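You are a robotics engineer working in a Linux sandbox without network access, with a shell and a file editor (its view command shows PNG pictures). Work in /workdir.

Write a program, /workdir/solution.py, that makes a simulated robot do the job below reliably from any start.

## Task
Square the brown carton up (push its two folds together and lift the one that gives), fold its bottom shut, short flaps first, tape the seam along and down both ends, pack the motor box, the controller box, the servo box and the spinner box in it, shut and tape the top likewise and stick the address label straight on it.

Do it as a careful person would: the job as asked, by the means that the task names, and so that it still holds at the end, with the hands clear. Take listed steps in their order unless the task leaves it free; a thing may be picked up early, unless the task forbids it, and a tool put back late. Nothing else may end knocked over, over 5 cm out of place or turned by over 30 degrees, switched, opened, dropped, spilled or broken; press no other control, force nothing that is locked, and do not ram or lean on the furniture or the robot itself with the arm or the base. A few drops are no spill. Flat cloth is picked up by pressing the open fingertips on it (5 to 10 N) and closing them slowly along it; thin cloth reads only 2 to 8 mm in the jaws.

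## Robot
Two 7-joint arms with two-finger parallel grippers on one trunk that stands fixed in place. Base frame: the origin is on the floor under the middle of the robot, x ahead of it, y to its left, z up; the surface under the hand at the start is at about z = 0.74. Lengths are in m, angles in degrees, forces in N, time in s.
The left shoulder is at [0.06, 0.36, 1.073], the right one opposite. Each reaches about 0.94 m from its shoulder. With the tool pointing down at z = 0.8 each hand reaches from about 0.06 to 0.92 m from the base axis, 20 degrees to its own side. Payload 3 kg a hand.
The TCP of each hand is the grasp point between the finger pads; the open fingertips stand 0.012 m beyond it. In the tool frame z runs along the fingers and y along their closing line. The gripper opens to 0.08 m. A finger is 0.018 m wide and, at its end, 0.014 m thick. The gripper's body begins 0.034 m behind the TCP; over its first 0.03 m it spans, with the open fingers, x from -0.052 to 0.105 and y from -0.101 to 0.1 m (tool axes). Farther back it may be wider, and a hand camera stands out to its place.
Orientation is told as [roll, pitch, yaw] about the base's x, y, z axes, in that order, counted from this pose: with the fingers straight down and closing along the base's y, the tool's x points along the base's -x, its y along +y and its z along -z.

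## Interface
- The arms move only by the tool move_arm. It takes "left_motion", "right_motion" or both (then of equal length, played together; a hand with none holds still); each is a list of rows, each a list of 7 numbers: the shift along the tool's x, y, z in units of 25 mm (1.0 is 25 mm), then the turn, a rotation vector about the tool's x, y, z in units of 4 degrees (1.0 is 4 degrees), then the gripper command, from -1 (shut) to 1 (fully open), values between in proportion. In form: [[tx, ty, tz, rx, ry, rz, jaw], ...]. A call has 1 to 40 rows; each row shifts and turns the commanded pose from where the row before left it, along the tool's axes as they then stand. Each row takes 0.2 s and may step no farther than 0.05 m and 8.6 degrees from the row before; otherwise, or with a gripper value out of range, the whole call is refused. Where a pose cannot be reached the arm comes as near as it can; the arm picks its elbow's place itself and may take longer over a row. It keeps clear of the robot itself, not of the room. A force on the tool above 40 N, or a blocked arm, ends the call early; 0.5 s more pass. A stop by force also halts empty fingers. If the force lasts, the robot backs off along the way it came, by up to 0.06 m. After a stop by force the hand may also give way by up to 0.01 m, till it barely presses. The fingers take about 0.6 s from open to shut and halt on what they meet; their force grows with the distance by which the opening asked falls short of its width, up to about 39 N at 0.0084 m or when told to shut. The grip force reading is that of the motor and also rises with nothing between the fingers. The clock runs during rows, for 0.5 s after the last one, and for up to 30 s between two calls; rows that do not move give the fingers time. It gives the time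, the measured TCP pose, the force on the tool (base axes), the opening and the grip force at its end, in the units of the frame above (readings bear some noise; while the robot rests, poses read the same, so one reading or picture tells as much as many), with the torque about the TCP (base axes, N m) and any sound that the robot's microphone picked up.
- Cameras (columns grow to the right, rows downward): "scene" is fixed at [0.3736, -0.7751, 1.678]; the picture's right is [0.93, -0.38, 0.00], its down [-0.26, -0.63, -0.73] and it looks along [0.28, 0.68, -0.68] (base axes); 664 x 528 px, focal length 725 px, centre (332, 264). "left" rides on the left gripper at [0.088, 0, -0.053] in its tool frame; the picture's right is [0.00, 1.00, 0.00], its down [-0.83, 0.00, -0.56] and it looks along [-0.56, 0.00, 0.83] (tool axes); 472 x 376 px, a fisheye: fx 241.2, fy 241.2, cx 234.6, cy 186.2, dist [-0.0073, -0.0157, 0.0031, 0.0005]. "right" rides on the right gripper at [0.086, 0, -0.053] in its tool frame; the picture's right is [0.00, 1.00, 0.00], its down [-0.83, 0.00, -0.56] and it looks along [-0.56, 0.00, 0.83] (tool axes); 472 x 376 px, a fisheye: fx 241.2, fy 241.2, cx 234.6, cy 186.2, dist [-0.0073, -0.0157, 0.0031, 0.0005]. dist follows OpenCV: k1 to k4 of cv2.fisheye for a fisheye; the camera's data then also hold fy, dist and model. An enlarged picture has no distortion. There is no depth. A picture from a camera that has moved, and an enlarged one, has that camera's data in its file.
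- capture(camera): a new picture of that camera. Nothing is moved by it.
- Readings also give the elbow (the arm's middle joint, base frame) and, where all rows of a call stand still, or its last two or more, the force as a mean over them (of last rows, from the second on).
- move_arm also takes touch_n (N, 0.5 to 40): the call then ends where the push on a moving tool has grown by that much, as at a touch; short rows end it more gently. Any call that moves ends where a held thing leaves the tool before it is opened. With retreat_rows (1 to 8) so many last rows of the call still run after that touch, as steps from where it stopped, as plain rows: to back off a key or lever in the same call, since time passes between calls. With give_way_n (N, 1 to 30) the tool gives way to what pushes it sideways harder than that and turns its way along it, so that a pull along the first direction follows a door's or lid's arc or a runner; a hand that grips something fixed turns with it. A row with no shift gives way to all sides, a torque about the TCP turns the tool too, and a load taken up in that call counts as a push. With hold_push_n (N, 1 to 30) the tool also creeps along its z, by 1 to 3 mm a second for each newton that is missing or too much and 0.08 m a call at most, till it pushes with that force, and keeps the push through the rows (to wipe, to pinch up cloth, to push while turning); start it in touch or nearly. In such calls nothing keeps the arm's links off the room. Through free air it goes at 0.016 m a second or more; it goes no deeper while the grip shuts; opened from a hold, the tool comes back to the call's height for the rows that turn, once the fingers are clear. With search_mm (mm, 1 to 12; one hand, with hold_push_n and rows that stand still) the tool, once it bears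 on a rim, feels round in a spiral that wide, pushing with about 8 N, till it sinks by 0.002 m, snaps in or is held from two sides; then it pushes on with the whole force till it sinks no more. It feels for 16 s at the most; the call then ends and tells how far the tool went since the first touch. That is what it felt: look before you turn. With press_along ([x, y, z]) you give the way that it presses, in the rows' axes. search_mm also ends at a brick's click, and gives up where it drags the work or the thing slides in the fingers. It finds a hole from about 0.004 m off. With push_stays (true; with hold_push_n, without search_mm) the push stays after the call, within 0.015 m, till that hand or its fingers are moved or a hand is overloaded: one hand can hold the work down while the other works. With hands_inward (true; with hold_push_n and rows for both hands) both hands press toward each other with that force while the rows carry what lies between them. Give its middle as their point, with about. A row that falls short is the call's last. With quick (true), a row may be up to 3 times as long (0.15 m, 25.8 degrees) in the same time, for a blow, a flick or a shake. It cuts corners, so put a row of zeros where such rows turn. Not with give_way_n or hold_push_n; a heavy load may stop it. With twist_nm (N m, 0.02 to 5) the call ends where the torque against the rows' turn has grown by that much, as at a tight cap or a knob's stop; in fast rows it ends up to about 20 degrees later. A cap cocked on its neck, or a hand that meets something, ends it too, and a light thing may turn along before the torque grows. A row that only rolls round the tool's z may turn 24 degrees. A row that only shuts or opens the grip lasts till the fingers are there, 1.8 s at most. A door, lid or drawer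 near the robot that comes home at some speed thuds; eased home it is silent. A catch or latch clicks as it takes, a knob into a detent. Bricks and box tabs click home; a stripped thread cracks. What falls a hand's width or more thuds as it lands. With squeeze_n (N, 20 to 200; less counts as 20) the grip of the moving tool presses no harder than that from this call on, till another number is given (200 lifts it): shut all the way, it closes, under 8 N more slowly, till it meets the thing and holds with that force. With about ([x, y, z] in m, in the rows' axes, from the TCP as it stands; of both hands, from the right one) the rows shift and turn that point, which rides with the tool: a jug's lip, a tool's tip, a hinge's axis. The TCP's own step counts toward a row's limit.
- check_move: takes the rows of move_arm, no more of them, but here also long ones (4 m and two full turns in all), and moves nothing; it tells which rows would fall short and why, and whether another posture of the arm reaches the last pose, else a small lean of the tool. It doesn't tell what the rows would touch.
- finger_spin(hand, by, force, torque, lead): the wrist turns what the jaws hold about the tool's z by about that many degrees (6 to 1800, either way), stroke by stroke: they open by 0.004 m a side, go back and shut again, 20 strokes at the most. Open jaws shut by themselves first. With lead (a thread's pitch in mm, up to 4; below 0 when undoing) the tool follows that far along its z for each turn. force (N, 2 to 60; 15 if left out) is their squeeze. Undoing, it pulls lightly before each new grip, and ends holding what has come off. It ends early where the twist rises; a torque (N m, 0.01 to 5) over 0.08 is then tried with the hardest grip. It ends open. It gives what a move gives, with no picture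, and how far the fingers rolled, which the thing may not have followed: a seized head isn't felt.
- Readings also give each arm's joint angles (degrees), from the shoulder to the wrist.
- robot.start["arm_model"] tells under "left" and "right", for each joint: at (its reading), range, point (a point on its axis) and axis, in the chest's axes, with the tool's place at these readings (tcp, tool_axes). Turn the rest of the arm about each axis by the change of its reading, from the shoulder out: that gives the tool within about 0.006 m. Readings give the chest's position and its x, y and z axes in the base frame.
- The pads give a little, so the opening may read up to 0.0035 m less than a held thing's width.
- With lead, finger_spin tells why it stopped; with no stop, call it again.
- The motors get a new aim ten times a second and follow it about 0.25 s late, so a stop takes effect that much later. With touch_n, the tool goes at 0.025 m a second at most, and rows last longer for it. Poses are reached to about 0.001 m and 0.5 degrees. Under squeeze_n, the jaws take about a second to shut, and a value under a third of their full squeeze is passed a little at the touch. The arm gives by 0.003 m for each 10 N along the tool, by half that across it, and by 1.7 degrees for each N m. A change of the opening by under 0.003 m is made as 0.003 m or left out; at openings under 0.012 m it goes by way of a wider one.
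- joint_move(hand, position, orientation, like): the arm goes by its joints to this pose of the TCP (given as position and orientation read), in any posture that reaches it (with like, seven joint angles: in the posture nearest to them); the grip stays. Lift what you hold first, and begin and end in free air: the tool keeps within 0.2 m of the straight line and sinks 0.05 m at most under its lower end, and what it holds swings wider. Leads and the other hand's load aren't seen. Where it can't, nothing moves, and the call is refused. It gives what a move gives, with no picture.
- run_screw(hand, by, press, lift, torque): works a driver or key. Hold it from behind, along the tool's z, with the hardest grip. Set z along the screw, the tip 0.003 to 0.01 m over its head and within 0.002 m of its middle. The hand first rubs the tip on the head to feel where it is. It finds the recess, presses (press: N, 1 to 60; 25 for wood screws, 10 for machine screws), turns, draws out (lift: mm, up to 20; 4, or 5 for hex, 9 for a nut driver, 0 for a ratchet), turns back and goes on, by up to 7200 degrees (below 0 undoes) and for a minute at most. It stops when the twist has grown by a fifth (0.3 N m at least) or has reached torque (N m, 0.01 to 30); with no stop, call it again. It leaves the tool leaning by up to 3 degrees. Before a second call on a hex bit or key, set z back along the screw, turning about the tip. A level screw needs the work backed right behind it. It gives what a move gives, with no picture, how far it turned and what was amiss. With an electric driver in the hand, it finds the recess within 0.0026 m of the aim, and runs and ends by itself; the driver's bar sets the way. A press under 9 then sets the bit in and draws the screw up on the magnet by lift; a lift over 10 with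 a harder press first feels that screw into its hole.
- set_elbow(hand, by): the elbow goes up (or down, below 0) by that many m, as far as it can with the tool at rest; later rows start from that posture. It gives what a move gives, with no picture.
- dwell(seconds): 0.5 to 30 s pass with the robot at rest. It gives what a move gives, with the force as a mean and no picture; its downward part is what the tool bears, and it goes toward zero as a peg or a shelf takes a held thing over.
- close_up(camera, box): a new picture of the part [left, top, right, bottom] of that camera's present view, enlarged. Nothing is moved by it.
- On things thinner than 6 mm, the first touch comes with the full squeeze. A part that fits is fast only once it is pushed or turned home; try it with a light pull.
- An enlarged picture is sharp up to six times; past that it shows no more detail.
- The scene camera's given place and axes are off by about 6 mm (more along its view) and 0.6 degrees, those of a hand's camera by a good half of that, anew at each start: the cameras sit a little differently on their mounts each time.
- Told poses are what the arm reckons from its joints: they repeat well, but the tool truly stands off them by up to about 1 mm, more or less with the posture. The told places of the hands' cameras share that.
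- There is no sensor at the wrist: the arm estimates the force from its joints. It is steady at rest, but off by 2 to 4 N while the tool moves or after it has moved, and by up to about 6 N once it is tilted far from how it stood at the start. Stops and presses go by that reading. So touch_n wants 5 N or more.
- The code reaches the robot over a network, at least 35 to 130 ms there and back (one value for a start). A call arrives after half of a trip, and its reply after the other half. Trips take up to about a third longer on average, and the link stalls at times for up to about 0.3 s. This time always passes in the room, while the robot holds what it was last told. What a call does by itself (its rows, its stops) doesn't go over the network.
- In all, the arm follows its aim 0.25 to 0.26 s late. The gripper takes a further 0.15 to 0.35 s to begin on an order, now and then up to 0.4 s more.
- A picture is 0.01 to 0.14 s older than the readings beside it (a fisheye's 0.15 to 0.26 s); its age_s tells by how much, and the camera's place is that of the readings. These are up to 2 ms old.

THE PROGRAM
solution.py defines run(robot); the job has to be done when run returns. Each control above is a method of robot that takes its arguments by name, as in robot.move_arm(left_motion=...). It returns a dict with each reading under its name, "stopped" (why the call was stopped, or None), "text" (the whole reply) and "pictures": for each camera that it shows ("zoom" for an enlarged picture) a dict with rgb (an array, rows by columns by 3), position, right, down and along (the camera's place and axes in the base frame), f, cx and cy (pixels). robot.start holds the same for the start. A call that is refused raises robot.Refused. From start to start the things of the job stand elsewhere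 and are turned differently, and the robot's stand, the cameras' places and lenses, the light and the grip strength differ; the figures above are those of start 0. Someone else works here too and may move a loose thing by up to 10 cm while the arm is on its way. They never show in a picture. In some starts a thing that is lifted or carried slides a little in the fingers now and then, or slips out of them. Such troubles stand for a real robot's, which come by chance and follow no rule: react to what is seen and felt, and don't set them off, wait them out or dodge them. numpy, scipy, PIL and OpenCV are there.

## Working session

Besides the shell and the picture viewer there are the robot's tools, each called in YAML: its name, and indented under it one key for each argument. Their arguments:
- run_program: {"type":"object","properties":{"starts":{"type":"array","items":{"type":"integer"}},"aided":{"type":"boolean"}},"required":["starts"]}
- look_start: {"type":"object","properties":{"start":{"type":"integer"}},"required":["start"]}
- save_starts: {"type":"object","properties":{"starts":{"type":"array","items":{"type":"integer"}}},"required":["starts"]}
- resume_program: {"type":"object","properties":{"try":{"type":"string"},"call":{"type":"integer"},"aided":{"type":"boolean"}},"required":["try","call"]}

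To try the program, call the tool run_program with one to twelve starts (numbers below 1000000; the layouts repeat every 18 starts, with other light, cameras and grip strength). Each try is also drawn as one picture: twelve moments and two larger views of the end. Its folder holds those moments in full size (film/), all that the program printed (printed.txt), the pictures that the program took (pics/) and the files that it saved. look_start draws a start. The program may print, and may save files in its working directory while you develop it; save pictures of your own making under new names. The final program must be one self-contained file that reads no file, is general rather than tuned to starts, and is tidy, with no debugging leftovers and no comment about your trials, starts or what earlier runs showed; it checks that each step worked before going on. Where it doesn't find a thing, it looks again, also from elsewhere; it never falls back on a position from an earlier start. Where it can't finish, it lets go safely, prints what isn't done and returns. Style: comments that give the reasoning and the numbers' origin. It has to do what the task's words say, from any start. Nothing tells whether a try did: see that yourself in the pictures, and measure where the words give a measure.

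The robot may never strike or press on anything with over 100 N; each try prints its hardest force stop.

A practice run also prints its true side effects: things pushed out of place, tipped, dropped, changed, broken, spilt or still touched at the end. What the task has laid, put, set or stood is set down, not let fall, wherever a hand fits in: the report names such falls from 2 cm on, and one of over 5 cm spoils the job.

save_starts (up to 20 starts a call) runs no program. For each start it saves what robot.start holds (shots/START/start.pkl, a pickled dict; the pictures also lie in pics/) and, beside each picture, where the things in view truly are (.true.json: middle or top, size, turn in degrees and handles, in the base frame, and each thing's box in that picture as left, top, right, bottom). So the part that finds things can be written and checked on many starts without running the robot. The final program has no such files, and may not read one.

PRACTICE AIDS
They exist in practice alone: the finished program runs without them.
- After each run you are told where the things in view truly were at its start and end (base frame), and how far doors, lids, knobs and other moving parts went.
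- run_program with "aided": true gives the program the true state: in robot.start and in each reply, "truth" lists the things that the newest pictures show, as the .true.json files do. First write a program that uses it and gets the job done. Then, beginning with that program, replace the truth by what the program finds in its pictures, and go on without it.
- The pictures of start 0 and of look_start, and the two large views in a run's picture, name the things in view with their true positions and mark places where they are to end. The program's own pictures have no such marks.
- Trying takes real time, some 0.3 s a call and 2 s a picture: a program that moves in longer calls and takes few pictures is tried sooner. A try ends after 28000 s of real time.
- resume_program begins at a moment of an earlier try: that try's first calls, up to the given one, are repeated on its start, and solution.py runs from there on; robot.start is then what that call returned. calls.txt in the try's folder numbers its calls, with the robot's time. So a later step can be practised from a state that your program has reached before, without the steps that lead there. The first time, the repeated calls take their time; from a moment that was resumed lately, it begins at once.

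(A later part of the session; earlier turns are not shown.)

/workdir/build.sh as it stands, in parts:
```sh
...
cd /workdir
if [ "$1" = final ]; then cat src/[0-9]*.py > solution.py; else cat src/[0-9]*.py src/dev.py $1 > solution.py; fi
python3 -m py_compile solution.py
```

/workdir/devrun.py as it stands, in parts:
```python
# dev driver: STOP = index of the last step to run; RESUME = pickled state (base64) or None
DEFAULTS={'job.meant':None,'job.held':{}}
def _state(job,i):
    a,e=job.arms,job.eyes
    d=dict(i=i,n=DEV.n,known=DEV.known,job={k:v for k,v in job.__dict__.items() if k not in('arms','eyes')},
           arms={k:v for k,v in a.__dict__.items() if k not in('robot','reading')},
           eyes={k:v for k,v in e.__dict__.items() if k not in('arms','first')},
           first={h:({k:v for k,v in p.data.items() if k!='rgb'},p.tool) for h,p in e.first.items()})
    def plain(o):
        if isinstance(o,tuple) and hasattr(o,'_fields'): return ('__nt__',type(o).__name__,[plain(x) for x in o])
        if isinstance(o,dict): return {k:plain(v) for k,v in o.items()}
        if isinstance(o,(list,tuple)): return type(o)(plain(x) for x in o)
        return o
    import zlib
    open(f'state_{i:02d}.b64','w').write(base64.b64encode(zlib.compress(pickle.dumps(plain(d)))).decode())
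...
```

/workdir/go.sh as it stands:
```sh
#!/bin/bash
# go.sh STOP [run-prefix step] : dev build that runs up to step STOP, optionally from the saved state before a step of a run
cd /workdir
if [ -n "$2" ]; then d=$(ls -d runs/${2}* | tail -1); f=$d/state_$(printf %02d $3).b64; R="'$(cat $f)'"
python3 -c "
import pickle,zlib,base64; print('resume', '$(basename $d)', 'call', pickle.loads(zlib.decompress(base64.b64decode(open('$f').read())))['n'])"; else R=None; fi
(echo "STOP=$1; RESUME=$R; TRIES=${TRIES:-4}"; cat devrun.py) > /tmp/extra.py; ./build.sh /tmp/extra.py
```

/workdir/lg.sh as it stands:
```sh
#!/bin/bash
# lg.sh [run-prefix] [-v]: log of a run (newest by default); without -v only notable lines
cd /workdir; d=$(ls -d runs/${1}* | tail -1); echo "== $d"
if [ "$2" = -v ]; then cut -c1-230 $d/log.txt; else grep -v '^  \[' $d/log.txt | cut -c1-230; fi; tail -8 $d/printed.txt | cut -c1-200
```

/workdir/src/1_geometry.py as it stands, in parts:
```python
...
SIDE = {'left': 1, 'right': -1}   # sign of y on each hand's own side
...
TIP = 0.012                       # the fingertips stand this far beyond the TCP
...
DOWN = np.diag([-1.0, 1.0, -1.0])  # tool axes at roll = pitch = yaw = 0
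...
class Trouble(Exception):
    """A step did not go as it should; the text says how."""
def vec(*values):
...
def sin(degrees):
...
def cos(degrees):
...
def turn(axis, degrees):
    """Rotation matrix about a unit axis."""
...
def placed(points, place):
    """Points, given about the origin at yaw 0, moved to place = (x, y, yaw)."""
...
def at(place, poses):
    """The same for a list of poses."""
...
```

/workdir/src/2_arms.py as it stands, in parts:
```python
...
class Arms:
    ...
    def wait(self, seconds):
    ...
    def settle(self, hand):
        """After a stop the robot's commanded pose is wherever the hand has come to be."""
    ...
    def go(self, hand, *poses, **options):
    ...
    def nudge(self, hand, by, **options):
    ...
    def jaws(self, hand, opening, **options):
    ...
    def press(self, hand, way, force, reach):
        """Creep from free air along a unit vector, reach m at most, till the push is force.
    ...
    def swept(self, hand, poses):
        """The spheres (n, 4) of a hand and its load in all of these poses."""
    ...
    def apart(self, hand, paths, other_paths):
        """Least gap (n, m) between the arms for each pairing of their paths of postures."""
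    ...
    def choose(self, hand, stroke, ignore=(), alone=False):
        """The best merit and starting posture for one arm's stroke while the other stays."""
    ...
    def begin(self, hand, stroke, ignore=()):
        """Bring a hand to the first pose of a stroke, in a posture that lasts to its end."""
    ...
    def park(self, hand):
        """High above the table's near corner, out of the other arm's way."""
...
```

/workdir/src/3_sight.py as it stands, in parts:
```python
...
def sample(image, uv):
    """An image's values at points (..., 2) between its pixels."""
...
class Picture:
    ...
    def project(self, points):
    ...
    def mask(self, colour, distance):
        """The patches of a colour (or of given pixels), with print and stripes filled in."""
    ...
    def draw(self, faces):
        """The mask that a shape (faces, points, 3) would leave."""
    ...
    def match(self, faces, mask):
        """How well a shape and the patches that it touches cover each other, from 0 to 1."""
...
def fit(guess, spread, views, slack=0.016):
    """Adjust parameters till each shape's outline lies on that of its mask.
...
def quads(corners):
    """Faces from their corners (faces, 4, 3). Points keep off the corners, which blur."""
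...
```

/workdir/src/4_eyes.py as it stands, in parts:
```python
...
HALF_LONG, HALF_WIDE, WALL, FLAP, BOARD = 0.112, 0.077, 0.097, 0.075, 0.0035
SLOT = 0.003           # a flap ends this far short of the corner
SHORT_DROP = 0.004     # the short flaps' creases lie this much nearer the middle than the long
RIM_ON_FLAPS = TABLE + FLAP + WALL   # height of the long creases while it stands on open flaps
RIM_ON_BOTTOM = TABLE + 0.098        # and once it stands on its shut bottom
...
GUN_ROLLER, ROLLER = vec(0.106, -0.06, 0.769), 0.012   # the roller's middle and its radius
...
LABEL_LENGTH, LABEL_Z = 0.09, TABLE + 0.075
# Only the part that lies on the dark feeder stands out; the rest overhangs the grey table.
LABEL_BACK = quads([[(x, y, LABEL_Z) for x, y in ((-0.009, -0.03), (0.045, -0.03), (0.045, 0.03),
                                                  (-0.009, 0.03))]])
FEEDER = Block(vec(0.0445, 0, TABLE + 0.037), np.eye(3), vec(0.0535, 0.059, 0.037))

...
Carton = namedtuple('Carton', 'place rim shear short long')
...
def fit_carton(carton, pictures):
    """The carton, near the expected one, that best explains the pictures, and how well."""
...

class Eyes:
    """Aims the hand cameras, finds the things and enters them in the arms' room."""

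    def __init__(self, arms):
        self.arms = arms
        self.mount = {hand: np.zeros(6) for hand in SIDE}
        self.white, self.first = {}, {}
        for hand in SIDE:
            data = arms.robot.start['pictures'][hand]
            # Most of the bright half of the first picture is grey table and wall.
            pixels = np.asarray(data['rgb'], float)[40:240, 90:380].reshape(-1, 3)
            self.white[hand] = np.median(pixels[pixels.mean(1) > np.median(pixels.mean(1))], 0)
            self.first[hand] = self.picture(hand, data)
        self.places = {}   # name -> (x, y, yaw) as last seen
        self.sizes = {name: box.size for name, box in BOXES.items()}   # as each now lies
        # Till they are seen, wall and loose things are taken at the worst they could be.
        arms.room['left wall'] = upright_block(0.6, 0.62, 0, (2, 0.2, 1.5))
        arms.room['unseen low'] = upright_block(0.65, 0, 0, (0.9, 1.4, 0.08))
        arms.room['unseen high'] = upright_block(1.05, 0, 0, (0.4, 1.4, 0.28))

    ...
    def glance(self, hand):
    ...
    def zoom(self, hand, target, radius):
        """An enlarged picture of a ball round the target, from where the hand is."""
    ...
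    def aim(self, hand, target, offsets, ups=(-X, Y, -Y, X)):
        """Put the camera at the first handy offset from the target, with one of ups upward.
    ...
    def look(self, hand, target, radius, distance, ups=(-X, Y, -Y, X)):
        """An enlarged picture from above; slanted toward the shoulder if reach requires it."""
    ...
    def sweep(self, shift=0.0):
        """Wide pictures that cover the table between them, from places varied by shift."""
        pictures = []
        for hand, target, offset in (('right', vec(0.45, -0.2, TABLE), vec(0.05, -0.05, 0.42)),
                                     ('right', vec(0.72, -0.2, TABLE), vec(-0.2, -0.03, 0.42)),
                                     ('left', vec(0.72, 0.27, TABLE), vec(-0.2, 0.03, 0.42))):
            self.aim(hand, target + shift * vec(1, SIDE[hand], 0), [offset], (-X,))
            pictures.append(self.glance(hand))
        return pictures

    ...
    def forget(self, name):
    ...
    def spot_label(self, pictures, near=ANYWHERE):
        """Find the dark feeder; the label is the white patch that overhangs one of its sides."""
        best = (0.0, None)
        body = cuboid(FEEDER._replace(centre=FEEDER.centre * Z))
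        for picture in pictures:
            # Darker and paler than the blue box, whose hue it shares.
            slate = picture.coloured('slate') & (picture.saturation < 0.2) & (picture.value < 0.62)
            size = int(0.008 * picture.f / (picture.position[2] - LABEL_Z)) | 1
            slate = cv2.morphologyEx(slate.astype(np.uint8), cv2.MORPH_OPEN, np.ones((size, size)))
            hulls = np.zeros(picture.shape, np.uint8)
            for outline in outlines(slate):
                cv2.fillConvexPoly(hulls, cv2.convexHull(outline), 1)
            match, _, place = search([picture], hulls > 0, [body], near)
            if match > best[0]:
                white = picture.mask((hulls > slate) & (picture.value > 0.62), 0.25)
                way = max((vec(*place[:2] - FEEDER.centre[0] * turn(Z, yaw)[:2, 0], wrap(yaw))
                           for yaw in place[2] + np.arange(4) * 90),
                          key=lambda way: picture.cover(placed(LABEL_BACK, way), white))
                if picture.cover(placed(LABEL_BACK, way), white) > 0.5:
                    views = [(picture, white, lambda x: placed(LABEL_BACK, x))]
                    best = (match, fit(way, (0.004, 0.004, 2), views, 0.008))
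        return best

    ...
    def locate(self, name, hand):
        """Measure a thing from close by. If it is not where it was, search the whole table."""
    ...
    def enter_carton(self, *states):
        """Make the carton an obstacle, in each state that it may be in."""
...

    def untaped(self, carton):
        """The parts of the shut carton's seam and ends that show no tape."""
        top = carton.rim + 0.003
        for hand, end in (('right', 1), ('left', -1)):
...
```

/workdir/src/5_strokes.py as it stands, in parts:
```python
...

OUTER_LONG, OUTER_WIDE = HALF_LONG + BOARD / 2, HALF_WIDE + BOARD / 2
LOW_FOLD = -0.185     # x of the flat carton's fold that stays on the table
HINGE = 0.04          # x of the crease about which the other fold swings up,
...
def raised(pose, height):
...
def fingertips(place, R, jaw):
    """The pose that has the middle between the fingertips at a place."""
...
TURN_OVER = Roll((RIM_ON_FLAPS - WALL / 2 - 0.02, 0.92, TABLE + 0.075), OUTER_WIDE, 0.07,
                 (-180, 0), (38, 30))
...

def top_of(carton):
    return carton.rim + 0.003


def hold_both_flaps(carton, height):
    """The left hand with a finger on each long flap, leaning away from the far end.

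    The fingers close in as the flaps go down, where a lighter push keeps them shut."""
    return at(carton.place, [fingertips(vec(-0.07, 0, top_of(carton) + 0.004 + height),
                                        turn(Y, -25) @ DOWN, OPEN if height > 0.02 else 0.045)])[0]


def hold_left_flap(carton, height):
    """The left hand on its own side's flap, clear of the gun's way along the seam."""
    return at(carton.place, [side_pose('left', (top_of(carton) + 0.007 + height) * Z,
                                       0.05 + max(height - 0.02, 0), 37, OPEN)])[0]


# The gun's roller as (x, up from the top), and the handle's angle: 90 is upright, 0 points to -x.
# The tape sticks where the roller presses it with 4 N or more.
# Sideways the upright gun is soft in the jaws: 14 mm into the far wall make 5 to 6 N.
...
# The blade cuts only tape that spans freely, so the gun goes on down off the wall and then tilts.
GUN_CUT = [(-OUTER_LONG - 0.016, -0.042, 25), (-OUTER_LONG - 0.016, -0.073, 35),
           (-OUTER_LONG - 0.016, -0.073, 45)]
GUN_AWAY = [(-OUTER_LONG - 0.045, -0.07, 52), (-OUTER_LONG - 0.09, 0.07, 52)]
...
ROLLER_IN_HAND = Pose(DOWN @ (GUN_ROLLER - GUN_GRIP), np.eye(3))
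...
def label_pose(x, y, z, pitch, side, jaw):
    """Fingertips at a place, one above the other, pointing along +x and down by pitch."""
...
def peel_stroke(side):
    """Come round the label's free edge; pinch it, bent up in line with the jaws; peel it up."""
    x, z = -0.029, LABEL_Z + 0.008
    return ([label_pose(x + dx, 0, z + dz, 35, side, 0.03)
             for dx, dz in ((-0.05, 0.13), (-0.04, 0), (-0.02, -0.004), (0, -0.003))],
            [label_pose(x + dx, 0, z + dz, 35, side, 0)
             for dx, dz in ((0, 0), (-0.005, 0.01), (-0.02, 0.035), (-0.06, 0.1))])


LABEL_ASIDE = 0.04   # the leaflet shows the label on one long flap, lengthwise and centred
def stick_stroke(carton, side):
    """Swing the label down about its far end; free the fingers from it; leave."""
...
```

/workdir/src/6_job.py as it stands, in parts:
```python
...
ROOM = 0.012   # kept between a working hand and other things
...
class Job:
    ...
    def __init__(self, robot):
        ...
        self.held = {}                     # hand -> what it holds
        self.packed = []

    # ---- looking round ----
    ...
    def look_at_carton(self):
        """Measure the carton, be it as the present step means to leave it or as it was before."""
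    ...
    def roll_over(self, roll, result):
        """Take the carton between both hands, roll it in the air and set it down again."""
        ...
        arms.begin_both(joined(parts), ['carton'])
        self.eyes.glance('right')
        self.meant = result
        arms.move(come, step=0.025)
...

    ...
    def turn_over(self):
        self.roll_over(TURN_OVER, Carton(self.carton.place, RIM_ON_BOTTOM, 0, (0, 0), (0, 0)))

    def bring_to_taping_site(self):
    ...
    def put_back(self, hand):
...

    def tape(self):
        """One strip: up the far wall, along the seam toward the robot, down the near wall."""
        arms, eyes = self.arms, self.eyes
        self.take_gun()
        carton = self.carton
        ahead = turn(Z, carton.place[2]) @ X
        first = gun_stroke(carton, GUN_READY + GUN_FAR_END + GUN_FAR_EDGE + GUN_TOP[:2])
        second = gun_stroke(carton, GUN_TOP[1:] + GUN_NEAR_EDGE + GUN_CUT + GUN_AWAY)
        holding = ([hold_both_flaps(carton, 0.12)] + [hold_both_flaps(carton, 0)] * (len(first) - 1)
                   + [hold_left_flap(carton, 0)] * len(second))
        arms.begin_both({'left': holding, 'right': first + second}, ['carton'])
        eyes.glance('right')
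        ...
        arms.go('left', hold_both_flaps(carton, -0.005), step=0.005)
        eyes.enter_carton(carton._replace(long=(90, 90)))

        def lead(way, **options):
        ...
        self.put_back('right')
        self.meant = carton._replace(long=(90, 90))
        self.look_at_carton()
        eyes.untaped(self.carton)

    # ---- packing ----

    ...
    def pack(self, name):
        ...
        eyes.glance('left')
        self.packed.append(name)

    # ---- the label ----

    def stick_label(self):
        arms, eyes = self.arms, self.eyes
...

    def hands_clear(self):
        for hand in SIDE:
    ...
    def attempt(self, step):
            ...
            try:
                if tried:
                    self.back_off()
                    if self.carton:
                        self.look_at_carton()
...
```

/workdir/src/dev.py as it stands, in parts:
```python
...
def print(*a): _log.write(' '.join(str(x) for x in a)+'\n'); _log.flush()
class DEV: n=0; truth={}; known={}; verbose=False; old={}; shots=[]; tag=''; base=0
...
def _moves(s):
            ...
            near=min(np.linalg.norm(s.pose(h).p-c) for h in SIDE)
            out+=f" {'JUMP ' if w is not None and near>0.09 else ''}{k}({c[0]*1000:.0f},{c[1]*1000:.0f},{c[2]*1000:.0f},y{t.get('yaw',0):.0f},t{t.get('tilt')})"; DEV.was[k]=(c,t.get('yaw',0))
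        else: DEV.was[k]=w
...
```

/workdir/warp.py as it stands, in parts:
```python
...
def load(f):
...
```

```bash
cd /workdir; python3 - <<'E'
p='src/4_eyes.py'; s=open(p).read()
s=s.replace('''# Only the part that lies on the dark feeder stands out; the rest overhangs the grey table.
LABEL_BACK = quads([[(x, y, LABEL_Z) for x, y in ((-0.009, -0.03), (0.045, -0.03), (0.045, 0.03),
                                                  (-0.009, 0.03))]])
''','''LABEL = quads([[(x * 0.045, y * 0.03, LABEL_Z) for x, y in ((-1, -1), (1, -1), (1, 1), (-1, 1))]])
# Only the part that lies on the dark feeder stands out; the rest overhangs the grey table.
LABEL_BACK = LABEL * vec(0.6, 1, 1) + 0.018 * X
''')
s=s.replace("views = [(picture, white, lambda x: placed(LABEL_BACK, x))]","views = [(picture, white, lambda x: placed(LABEL, x))]")
s=s.replace('''        pictures = []
        for hand, side in SIDE.items():
            ways = [turn(Z, side * bearing) @ X for bearing in (125, 110, 140)]
            self.aim(hand, middle, [0.28 * way + 0.27 * Z for way in ways], ways[:1])
            pictures.append(self.zoom(hand, middle, 0.2))
        return max((fit_carton(state, pictures) for state in states), key=lambda found: found[0])
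''','''        self.views = []
        for hand, side in SIDE.items():
            ways = [turn(Z, side * bearing) @ X for bearing in (125, 110, 140)]
            self.aim(hand, middle, [0.28 * way + 0.27 * Z for way in ways], ways[:1])
            self.views.append(self.zoom(hand, middle, 0.2))
        return max((fit_carton(state, self.views) for state in states), key=lambda found: found[0])
''')
s=s.replace("        self.places = {}   # name","        self.views = []    # the latest two pictures of the opened carton\n        self.places = {}   # name")
a=s.index("    def untaped(self")
s=s[:a]+'''    def seam_shows(self, carton):
        """Whether the latest pictures of the carton show tape along most of its top."""
        return np.mean([shows_tape(picture, carton, x, 0) for picture in self.views
                        for x in np.linspace(-0.09, 0.09, 7)]) > 0.7

    def untaped(self, carton):
        """Look at the shut carton from beyond each end. Returns the parts that show no tape."""
        bare = []
        for hand, end, name in (('right', 1, 'far'), ('left', -1, 'near')):
            edge = placed(vec(end * (HALF_LONG - 0.03), 0, top_of(carton)), carton.place)
            out = end * turn(Z, carton.place[2]) @ X
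            self.aim(hand, edge, [0.16 * out + 0.2 * Z, 0.12 * out + 0.22 * Z])
            picture = self.zoom(hand, edge, 0.12)
            if not all(shows_tape(picture, carton, end * OUTER_LONG, down) for down in (0.016, 0.029)):
                bare.append(f'the {name} end')
            # Glare on the top may hide the tape in one view, so there any view counts.
            if not all(any(shows_tape(view, carton, end * x, 0) for view in (picture, *self.views))
                       for x in np.linspace(0, 0.096, 5)):
                bare.append(f"the seam's {name} half")
        return bare

    def label_on(self, carton, expected):
        """The label's place on the carton's top, in the carton's axes; None if it is not there."""
        lift = (top_of(carton) - LABEL_Z) * Z

        def shape(x):
            return placed(placed(LABEL + lift, x), carton.place)
        picture = self.look('left', shape(expected).mean((0, 1)), 0.11, 0.24)
        card = picture.mask('card', 0.24)
        top = picture.draw(placed((LABEL + lift) * vec(HALF_LONG / 0.045, HALF_WIDE / 0.03, 1), carton.place))
        white = picture.mask(top & (picture.saturation < np.median(picture.saturation[card]) / 2), 0.24)
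        found = fit(expected, (0.02, 0.02, 10), [(picture, white, shape)])
        return found if picture.match(shape(found), white) > 0.8 else None
'''
s=s.replace('''class Eyes:''','''def top_of(carton):
    return carton.rim + 0.003


def shows_tape(picture, carton, x, down):
    """Whether both halves of the seam differ in colour from the card beside them at this point.

    Card differs from card by about 0.01 in these terms, and tape by 0.04 even under glare."""
    def colour(y):
        patch = vec(*product([-0.003, 0, 0.003], np.linspace(y - 0.005, y + 0.005, 7)))
        along, across = patch.T
        points = np.column_stack([x + across * sin(carton.shear) + (0 if down else along), across,
                                  top_of(carton) - down + (along if down else 0 * along)])
        uv = picture.project(placed(points, carton.place))
        hue, saturation = sample(picture.hue, uv), sample(picture.saturation, uv)
        return vec(np.mean(saturation * cos(hue)), np.mean(saturation * sin(hue)))
    return all(np.linalg.norm(colour(side * 0.009) - colour(side * 0.045)) > 0.022 for side in (1, -1))


class Eyes:''')
s=s.replace("SLOT = 0.003  ","OUTER_LONG, OUTER_WIDE = HALF_LONG + BOARD / 2, HALF_WIDE + BOARD / 2\nSLOT = 0.003  ")
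open(p,'w').write(s)

p='src/5_strokes.py'; s=open(p).read()
s=s.replace("OUTER_LONG, OUTER_WIDE = HALF_LONG + BOARD / 2, HALF_WIDE + BOARD / 2\n","")
s=s.replace('''def top_of(carton):
    return carton.rim + 0.003


''','')
s=s.replace('''    """Come round the label's free edge; pinch it, bent up in line with the jaws; peel it up."""
    x, z = -0.029, LABEL_Z + 0.008
    return ([label_pose(x + dx, 0, z + dz, 35, side, 0.03)
             for dx, dz in ((-0.05, 0.13), (-0.04, 0), (-0.02, -0.004), (0, -0.003))],''','''    """Come round the label's free edge; pinch it, bent up in line with the jaws; peel it up.

    The jaws' plane passes 4 mm above the feeder's hard lip, so the pinch lifts the label off it."""
    x, z = -0.029, LABEL_Z + 0.0135
    return ([label_pose(x + dx, 0, z + dz, 35, side, 0.03)
             for dx, dz in ((-0.05, 0.13), (-0.04, -0.005), (-0.02, -0.009), (0, -0.008))],''')
s=s.replace('''GUN_CUT = [(-OUTER_LONG - 0.016, -0.042, 25), (-OUTER_LONG - 0.016, -0.073, 35),
           (-OUTER_LONG - 0.016, -0.073, 45)]''','''NEAR_WALL = -OUTER_LONG - ROLLER
GUN_CUT = [(NEAR_WALL - 0.005, up, angle) for up, angle in
           ((-0.042, 25), (-0.071, 35), (-0.071, 46), (-0.071, 50), (-0.071, 53), (-0.071, 56))]''')
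open(p,'w').write(s)

p='src/6_job.py'; s=open(p).read()
a=s.index("        eyes.glance('right')\n        arms.nudge('right', -0.005 * ahead)"); b=s.index("    # ---- packing ----")
s=s[:a]+'''        # The cut is made from where the roller has found the wall; 1 mm of that is the gun's give.
        pressed = arms.aim['right']
        found = (pressed.p + pressed.R @ ROLLER_IN_HAND.p - vec(*carton.place[:2], 0)) @ ahead
        arms.nudge('right', -0.008 * ahead)
        arms.settle('right')
        for x, up, angle in GUN_CUT:
            lead([(x + found - 0.001 - NEAR_WALL, up, angle)], step=0.01, swing=3)
            if 'snap' in arms.reading['text']:
                break
        lead(GUN_AWAY[:1], step=0.005)
        lead(GUN_AWAY[1:], step=0.012)
        arms.go('left', hold_left_flap(carton, 0.1), step=0.02)
        self.put_back('right')

'''+s[b:]
s=s.replace('''    def tape(self):
        """One strip''','''    def tape(self):
        if not (self.retrying and min(self.carton.long) > 70 and not self.eyes.untaped(self.carton)):
            self.lay_strip()
            if min(self.look_at_carton().long) < 70:
                raise Trouble('the tape does not hold the flaps down')
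            if bare := self.eyes.untaped(self.carton):
                raise Trouble('there is no tape on ' + ' and '.join(bare))
        self.carton = self.carton._replace(long=(90, 90))

    def lay_strip(self):
        """One strip''')
s=s.replace('''        eyes.enter_carton(carton._replace(long=(90, 90)))
''','''        self.meant = carton._replace(long=(90, 90))
        eyes.enter_carton(self.meant)
''')
s=s.replace('''        self.roll_over(TURN_OVER, Carton(self.carton.place, RIM_ON_BOTTOM, 0, (0, 0), (0, 0)))
''','''        # Either way up it has the same outline; the tape tells them apart.
        def tape_is_up():
            return self.eyes.seam_shows(self.carton._replace(rim=RIM_ON_FLAPS))
        upright = {'rim': RIM_ON_BOTTOM, 'short': (0, 0), 'long': (0, 0)}
        if not self.retrying or tape_is_up():
            self.roll_over(TURN_OVER, self.carton._replace(shear=-self.carton.shear, **upright))
            if tape_is_up():
                raise Trouble('the carton has not turned over')
        self.carton = self.carton._replace(**upright)
        self.eyes.enter_carton(self.carton)
''')
a=s.index("    def stick_label(self):"); b=s.index("    def hands_clear(self):")
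s=s[:a]+'''    def peel_label(self):
        arms, eyes = self.arms, self.eyes
        arms.park('right')
        place = eyes.locate('label', 'left')
        options = []
        for side in (1, -1):
            approach, peel = (at(place, part) for part in peel_stroke(side))
            gap = arms.gap(arms.swept('left', approach), ('label', 'feeder'))
            merit = min(arms.choose('left', approach + peel, ['label'])[0], gap / ROOM,
                        arms.choose('left', sum(stick_stroke(self.carton, side), []), ['carton'])[0])
            options.append((merit, side, approach, peel))
        _, side, approach, peel = max(options, key=lambda option: option[0])
        arms.begin('left', approach + peel, ['label'])
        eyes.glance('left')
        arms.go('left', *approach[1:3], step=0.02)
        eyes.glance('left')
        arms.go('left', approach[3], step=0.005)
        # From here on the label counts as in the hand: its glue keeps it there whatever happens.
        self.label_side = side
        arms.go('left', peel[0]._replace(jaw=0.012), step=0.003)
        arms.jaws('left', 0, squeeze_n=20)
        arms.go('left', peel[1], step=0.003)
        arms.go('left', *peel[2:], step=0.006)
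        eyes.glance('left')

    def stick_label(self):
        arms, eyes = self.arms, self.eyes
        if not self.label_side:
            self.peel_label()
        down, free = stick_stroke(self.carton, self.label_side)
        hanging = vec([0, 0, -0.02], [0, 0, -0.05]) + TIP * down[0].R[:, 2]
        arms.load['left'] = np.column_stack([hanging @ down[0].R, [0.035, 0.035]])
        eyes.forget('label')
        arms.begin('left', down + free, ['carton'])
        arms.go('left', down[1], step=0.02)
        eyes.glance('left')
        arms.go('left', *down[2:], step=0.005)
        arms.load['left'] = np.empty((0, 4))
        self.label_side = None
        arms.go('left', free[0])
        arms.wait(1)
        arms.go('left', free[1], step=0.004)
        arms.go('left', free[2], step=0.01)
        if eyes.label_on(self.carton, vec(0, LABEL_ASIDE, 0)) is None:
            raise Trouble('the label is not on the carton')

    def press_label(self):
        """Press each third of the label home, and see that it lies straight."""
        arms, carton = self.arms, self.carton
        place = self.eyes.label_on(carton, vec(0, LABEL_ASIDE, 0))
        spots = at(carton.place, at(place, [fingertips(vec(x, 0, top_of(carton)), DOWN, 0.02)
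                                            for x in (0.03, 0, -0.03)]))
        arms.begin('left', [raised(spots[0], 0.06)] + spots, ['carton'])
        for spot in spots:
            arms.go('left', raised(spot, 0.015))
            arms.go('left', raised(spot, 0.003), step=0.006)
            arms.press('left', -Z, 9, 0.015)
            arms.nudge('left', 0.02 * Z, step=0.01)
        arms.nudge('left', 0.06 * Z)
        place = self.eyes.label_on(carton, place)
        print('label', place)

'''+s[b:]
s=s.replace("        self.packed = []\n","        self.label_side = None             # which way round the hand holds the label, if it does\n        self.retrying = False\n")
s=s.replace("        self.packed.append(name)\n","")
s=s.replace('''            try:
                if tried:
''','''            self.retrying = tried > 0
            try:
                if self.retrying:
''')
open(p,'w').write(s)
p='devrun.py'; s=open(p).read()
s=s.replace("'job.held':{}}","'job.held':{},'job.label_side':None,'eyes.views':[]}").replace("if k not in('arms','first')}","if k not in('arms','first','views')}")
open(p,'w').write(s)
p='src/dev.py'; s=open(p).read()
s=s.replace("'JUMP ' if w is not None and near>0.09 else ''","'JUMP ' if w is not None and near>0.09 and np.linalg.norm(w[0]-c)>0.012 else ''")
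s+='''_lab=Eyes.label_on
def _lab2(s,c,e):
    r=_lab(s,c,e); t=DEV.known.get('address label'); print('label_on',r,t and (t['centre'],t['yaw'],t.get('tilt')))
    return r
Eyes.label_on=_lab2
_unt=Eyes.untaped
def _unt2(s,c):
    r=_unt(s,c); print('untaped',r); return r
Eyes.untaped=_unt2
'''
open(p,'w').write(s)
E
TRIES=1 ./go.sh 19 062 16
```

```text
resume 062_start15 call 528
```

resume_program:
  try: "062_start15"
  call: 528
  aided: true

```text
start 15: the program ran to its end; ended at 1055 s after 158 calls; force stops 0; side effects: none; picture: runs/063_start15/film.png
truly, at the start (base frame, m): brown carton middle [0.557, -0.014, 0.742], turned -97.0 degrees; motor box middle [0.553, 0.176, 0.759], turned 133.0 degrees; brown carton inside top [0.515, -0.009, 0.818], turned -97.0 degrees; controller box middle [0.615, 0.366, 0.752], turned 172.0 degrees; servo box middle [0.74, 0.17, 0.755], turned 126.0 degrees; spinner box middle [0.753, 0.278, 0.76], turned 90.0 degrees; address label middle [0.868, 0.314, 0.815], turned -92.0 degrees; brown carton back wall middle [0.538, -0.163, 0.751], turned to 178.0 degrees (shut 90.0, open 0.0); brown carton back top flap middle [0.624, -0.174, 0.751], turned to 0.0 degrees (shut 90.0, open 0.0); brown carton back bottom flap middle [0.452, -0.152, 0.751], turned to 0.0 degrees (shut 90.0, open 0.0); brown carton front top flap middle [0.643, -0.025, 0.742], turned to 0.0 degrees (shut 90.0, open 0.0); brown carton left wall middle [0.561, 0.021, 0.748], turned to 2.0 degrees (shut 90.0, open 0.0); brown carton front bottom flap middle [0.471, -0.003, 0.742], turned to 0.0 degrees (shut 90.0, open 0.0); brown carton left top flap middle [0.643, 0.01, 0.748], turned to 0.0 degrees (shut 90.0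, open 0.0); brown carton left bottom flap middle [0.48, 0.031, 0.748], turned to 0.0 degrees (shut 90.0, open 0.0); red tape gun middle [0.641, -0.413, 0.769], turned 35.0 degrees
truly, at the end (base frame, m): brown carton middle [0.578, -0.091, 0.79], turned 171.0 degrees; address label middle [0.598, 0.026, 0.84], turned -99.0 degrees; red tape gun middle [0.644, -0.41, 0.769], turned 36.0 degrees; brown carton front top flap middle [0.584, -0.053, 0.838], turned to 90.5 degrees (shut 90.0, open 0.0); brown carton back top flap middle [0.591, 0.024, 0.838], turned to 90.4 degrees (shut 90.0, open 0.0); brown carton right top flap middle [0.515, -0.001, 0.829], turned to 97.9 degrees (shut 90.0, open 0.0); brown carton back wall middle [0.597, 0.062, 0.79], turned to 92.6 degrees (shut 90.0, open 0.0)
truly, parts that move: brown carton back wall turns from 90 (shut) to 0 (open) degrees: 178 at the start, 92.6 to 178 on the way, 92.6 at the end; brown carton back top flap turns from 90 (shut) to 0 (open) degrees: 0 at the start, -75.1 to 90.5 on the way, 90.4 at the end; brown carton back bottom flap turns from 90 (shut) to 0 (open) degrees: 0 at the start, 0 to 90.1 on the way, 90 at the end; brown carton front top flap turns from 90 (shut) to 0 (open) degrees: 0 at the start, -75 to 90.6 on the way, 90.5 at the end; brown carton left wall turns from 90 (shut) to 0 (open) degrees: 2 at the start, 2 to 87.4 on the way, 87.4 at the end; brown carton front bottom flap turns from 90 (shut) to 0 (open) degrees: 0 at the start, 0 to 90.3 on the way, 90 at the end; brown carton left top flap turns from 90 (shut) to 0 (open) degrees: 0 at the start, 0 to 100.3 on the way, 99.9 at the end; brown carton left bottom flap turns from 90 (shut) to 0 (open) degrees: 0 at the start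, 0 to 97.1 on the way, 96.9 at the end
```

```bash
cd /workdir; ./lg.sh 063 -v | grep -v '^  \[[0-9]*\][jd].*| $' | cut -c1-150 | tail -n +26
```

```text
  [563]m L 598,47,854 F-2,-1,13 w80  | C=578,-93,790,y170,t90
  [564]m L 598,47,854 F-4,-1,19 w80  | 
  [565]m L 598,47,854 F-5,-0,22 w80  | 
[566]m R 549,-13,1028 F0,-1,1 w22  heard: rip, rip, rip | 
  [567]m R 285,32,904 F-1,0,-4 w22  | ft=90 gun@r(-45,17,2)
[568]m R 292,32,904 F-6,1,-4 w22  heard: rip | C=578,-94,790,y170,t90
[569]m R 292,31,874 F-7,-0,-3 w22  heard: rip, rip | 
  [570]m R 286,32,874 F-0,1,-5 w22  | 
  [571]m R 305,29,909 F-1,-0,-6 w22  | 
  [572]m R 326,26,905 F-2,1,-5 w22  | 
  [573]m R 354,20,927 F-2,1,-4 w22  | 
  [574]m R 365,19,934 F-2,-1,-4 w22  | 
  [575]m R 372,18,939 F-5,0,-3 w22  | 
  [576]m R 379,17,944 F-11,2,-0 w22  | 
  [577]m R 346,22,938 F-0,-0,-4 w22  | 
[578]m R 300,30,1078 F0,-0,-6 w22  heard: snap | 
  [579]m L 611,126,955 F-0,-3,1 w80  | C=578,-90,790,y170,t90 servo(579,-64,758,y80,t0) spinner(579,-61,793,y-10,t0)
  [583]m R 617,-450,920 F1,-1,-5 w22  | 
  [586]m R 617,-449,796 F-0,-0,-5 w22  | 
[587]m R 617,-448,771 F1,-0,-2 w22 q-10,33,1,123,1,24,-46 STOP stopped in row 14 (right hand): the force on the tool changed by as much as was asked; 
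  [588]m R 617,-449,772 F-1,0,-0 w60  | 
  [589]m R 618,-448,891 F2,-0,-2 w60  |  gun(644,-410,769,y36,t0)
carton 0.96 [ 0.587 -0.014 -9.33 ] sh-2 [98. 98.] [90. 83.] err -0.3,-1.0,0.7 true lw87 [96, 97, 90, 90, 98, 100, 90, 90]
untaped []
== 17 stick the label on (after call 605, t=951.1, real 110)
  [610]m R 450,-330,1100 F2,0,-2 w60  | 
spot label 0.96 [ 0.867  0.312 -2.658] err -0.8,-2.1,-0.7
  [621]m L 779,317,965 F1,-1,-2 w56  | 
  [624]m L 808,317,826 F-0,-2,-2 w29  | 
  [627]m L 828,315,828 F-1,-3,-2 w29  | 
  [628]m L 829,315,836 F1,-1,-4 w12  |  label(870,315,823,y-93,t0)
  [629]m L 828,315,835 F-0,-1,-2 w0  |  label(872,314,825,y-93,t5)
  [630]m L 823,315,845 F2,-2,-2 w0  |  label(866,314,830,y-93,t18)
  [631]m L 768,317,935 F1,-3,-2 w0  |  label(804,317,906,y-93,t41)
  [634]j L 790,260,921 F1,-2,-2 w0 q51,48,-52,100,93,38,-121  |  label(813,247,883,y-75,t70)
  [635]j L 817,233,1109 F1,-2,0 w0 q30,26,-27,90,47,40,-71  |  label(839,217,1071,y-54,t83)
  [636]j L 762,200,1031 F1,-1,0 w0 q16,22,-3,102,5,34,-48  |  label(778,196,986,y-60,t77)
  [637]j L 696,120,1009 F0,-0,0 w0 q2,18,20,113,-35,28,-27  |  label(716,123,966,y-77,t66)
  [638]j L 592,25,1001 F2,-1,-1 w0 q-10,14,41,125,-77,21,-4  |  label(620,23,963,y-100,t55)
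  [639]m L 592,25,1001 F2,-1,-2 w0  | 
  [640]m L 592,25,915 F-0,-2,0 w0  |  label(621,23,878,y-100,t53)
  [643]m L 561,31,865 F3,-1,6 w0  | C=576,-90,790,y170,t90 motor(591,17,762,y-9,t0) controller(589,13,793,y171,t0) label(602,26,851,y-100,t1)
  [644]m L 565,30,866 F-2,-1,-2 w14  | C=578,-91,790,y171,t90 label@l(2,18,33)
  [645]d  |  label(600,26,852,y-99,t17)
  [646]m L 546,33,868 F2,-1,-1 w14  |  label(598,26,840,y-99,t1)
  [647]m L 516,38,906 F1,-2,-1 w14  | 
label_on [ 0.0043  0.0412 -0.1936] ([0.598, 0.026, 0.84], -99.0, 1)
== 18 press the label down (after call 652, t=1022.5, real 551)
label_on [ 0.0043  0.0411 -0.1962] ([0.598, 0.026, 0.84], -99.0, 1)
  [657]m L 628,21,914 F0,1,1 w20  | 
  [658]m L 628,20,868 F1,-2,1 w20  | 
  [659]m L 627,21,856 F0,-1,1 w20  | 
  [660]m L 628,20,854 F1,-1,2 w20  | 
  [661]m L 627,20,852 F-0,-0,5 w20  | 
  [662]m L 627,20,852 F-2,1,8 w20  | 
  [663]m L 627,21,870 F-1,-2,-2 w20  | 
  [664]m L 598,26,868 F1,-1,0 w20  | 
  [665]m L 598,26,856 F-0,-1,2 w20  | 
  [666]m L 598,26,853 F2,-1,3 w20  | 
  [667]m L 598,26,853 F-0,0,5 w20  | 
  [668]m L 598,26,852 F-2,1,10 w20  | 
  [669]m L 598,26,852 F-2,2,11 w20  | 
  [670]m L 598,26,868 F1,0,0 w20  | 
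  [671]m L 568,30,868 F1,-1,0 w20  | 
  [672]m L 568,30,856 F1,-1,0 w20  | 
  [673]m L 568,31,854 F1,-2,1 w20  | 
  [674]m L 568,31,853 F-1,-0,6 w20  | 
  [675]m L 568,31,853 F-2,0,8 w20  | 
  [676]m L 568,31,853 F-2,1,10 w20  | 
  [677]m L 568,30,869 F0,-0,-2 w20  | 
  [678]m L 568,31,928 F1,-0,-2 w20  | 
label_on [ 0.004   0.0412 -0.1591] ([0.598, 0.026, 0.84], -99.0, 0)
label [ 0.004   0.0412 -0.1591]
== 19 take the hands clear (after call 681, t=1048.5, real 914)
  [684]m L 450,329,1100 F2,-1,0 w20  | 
  [686]m R 450,-329,1100 F1,-1,-2 w60  | 
END 686 1055.4 real 916
```

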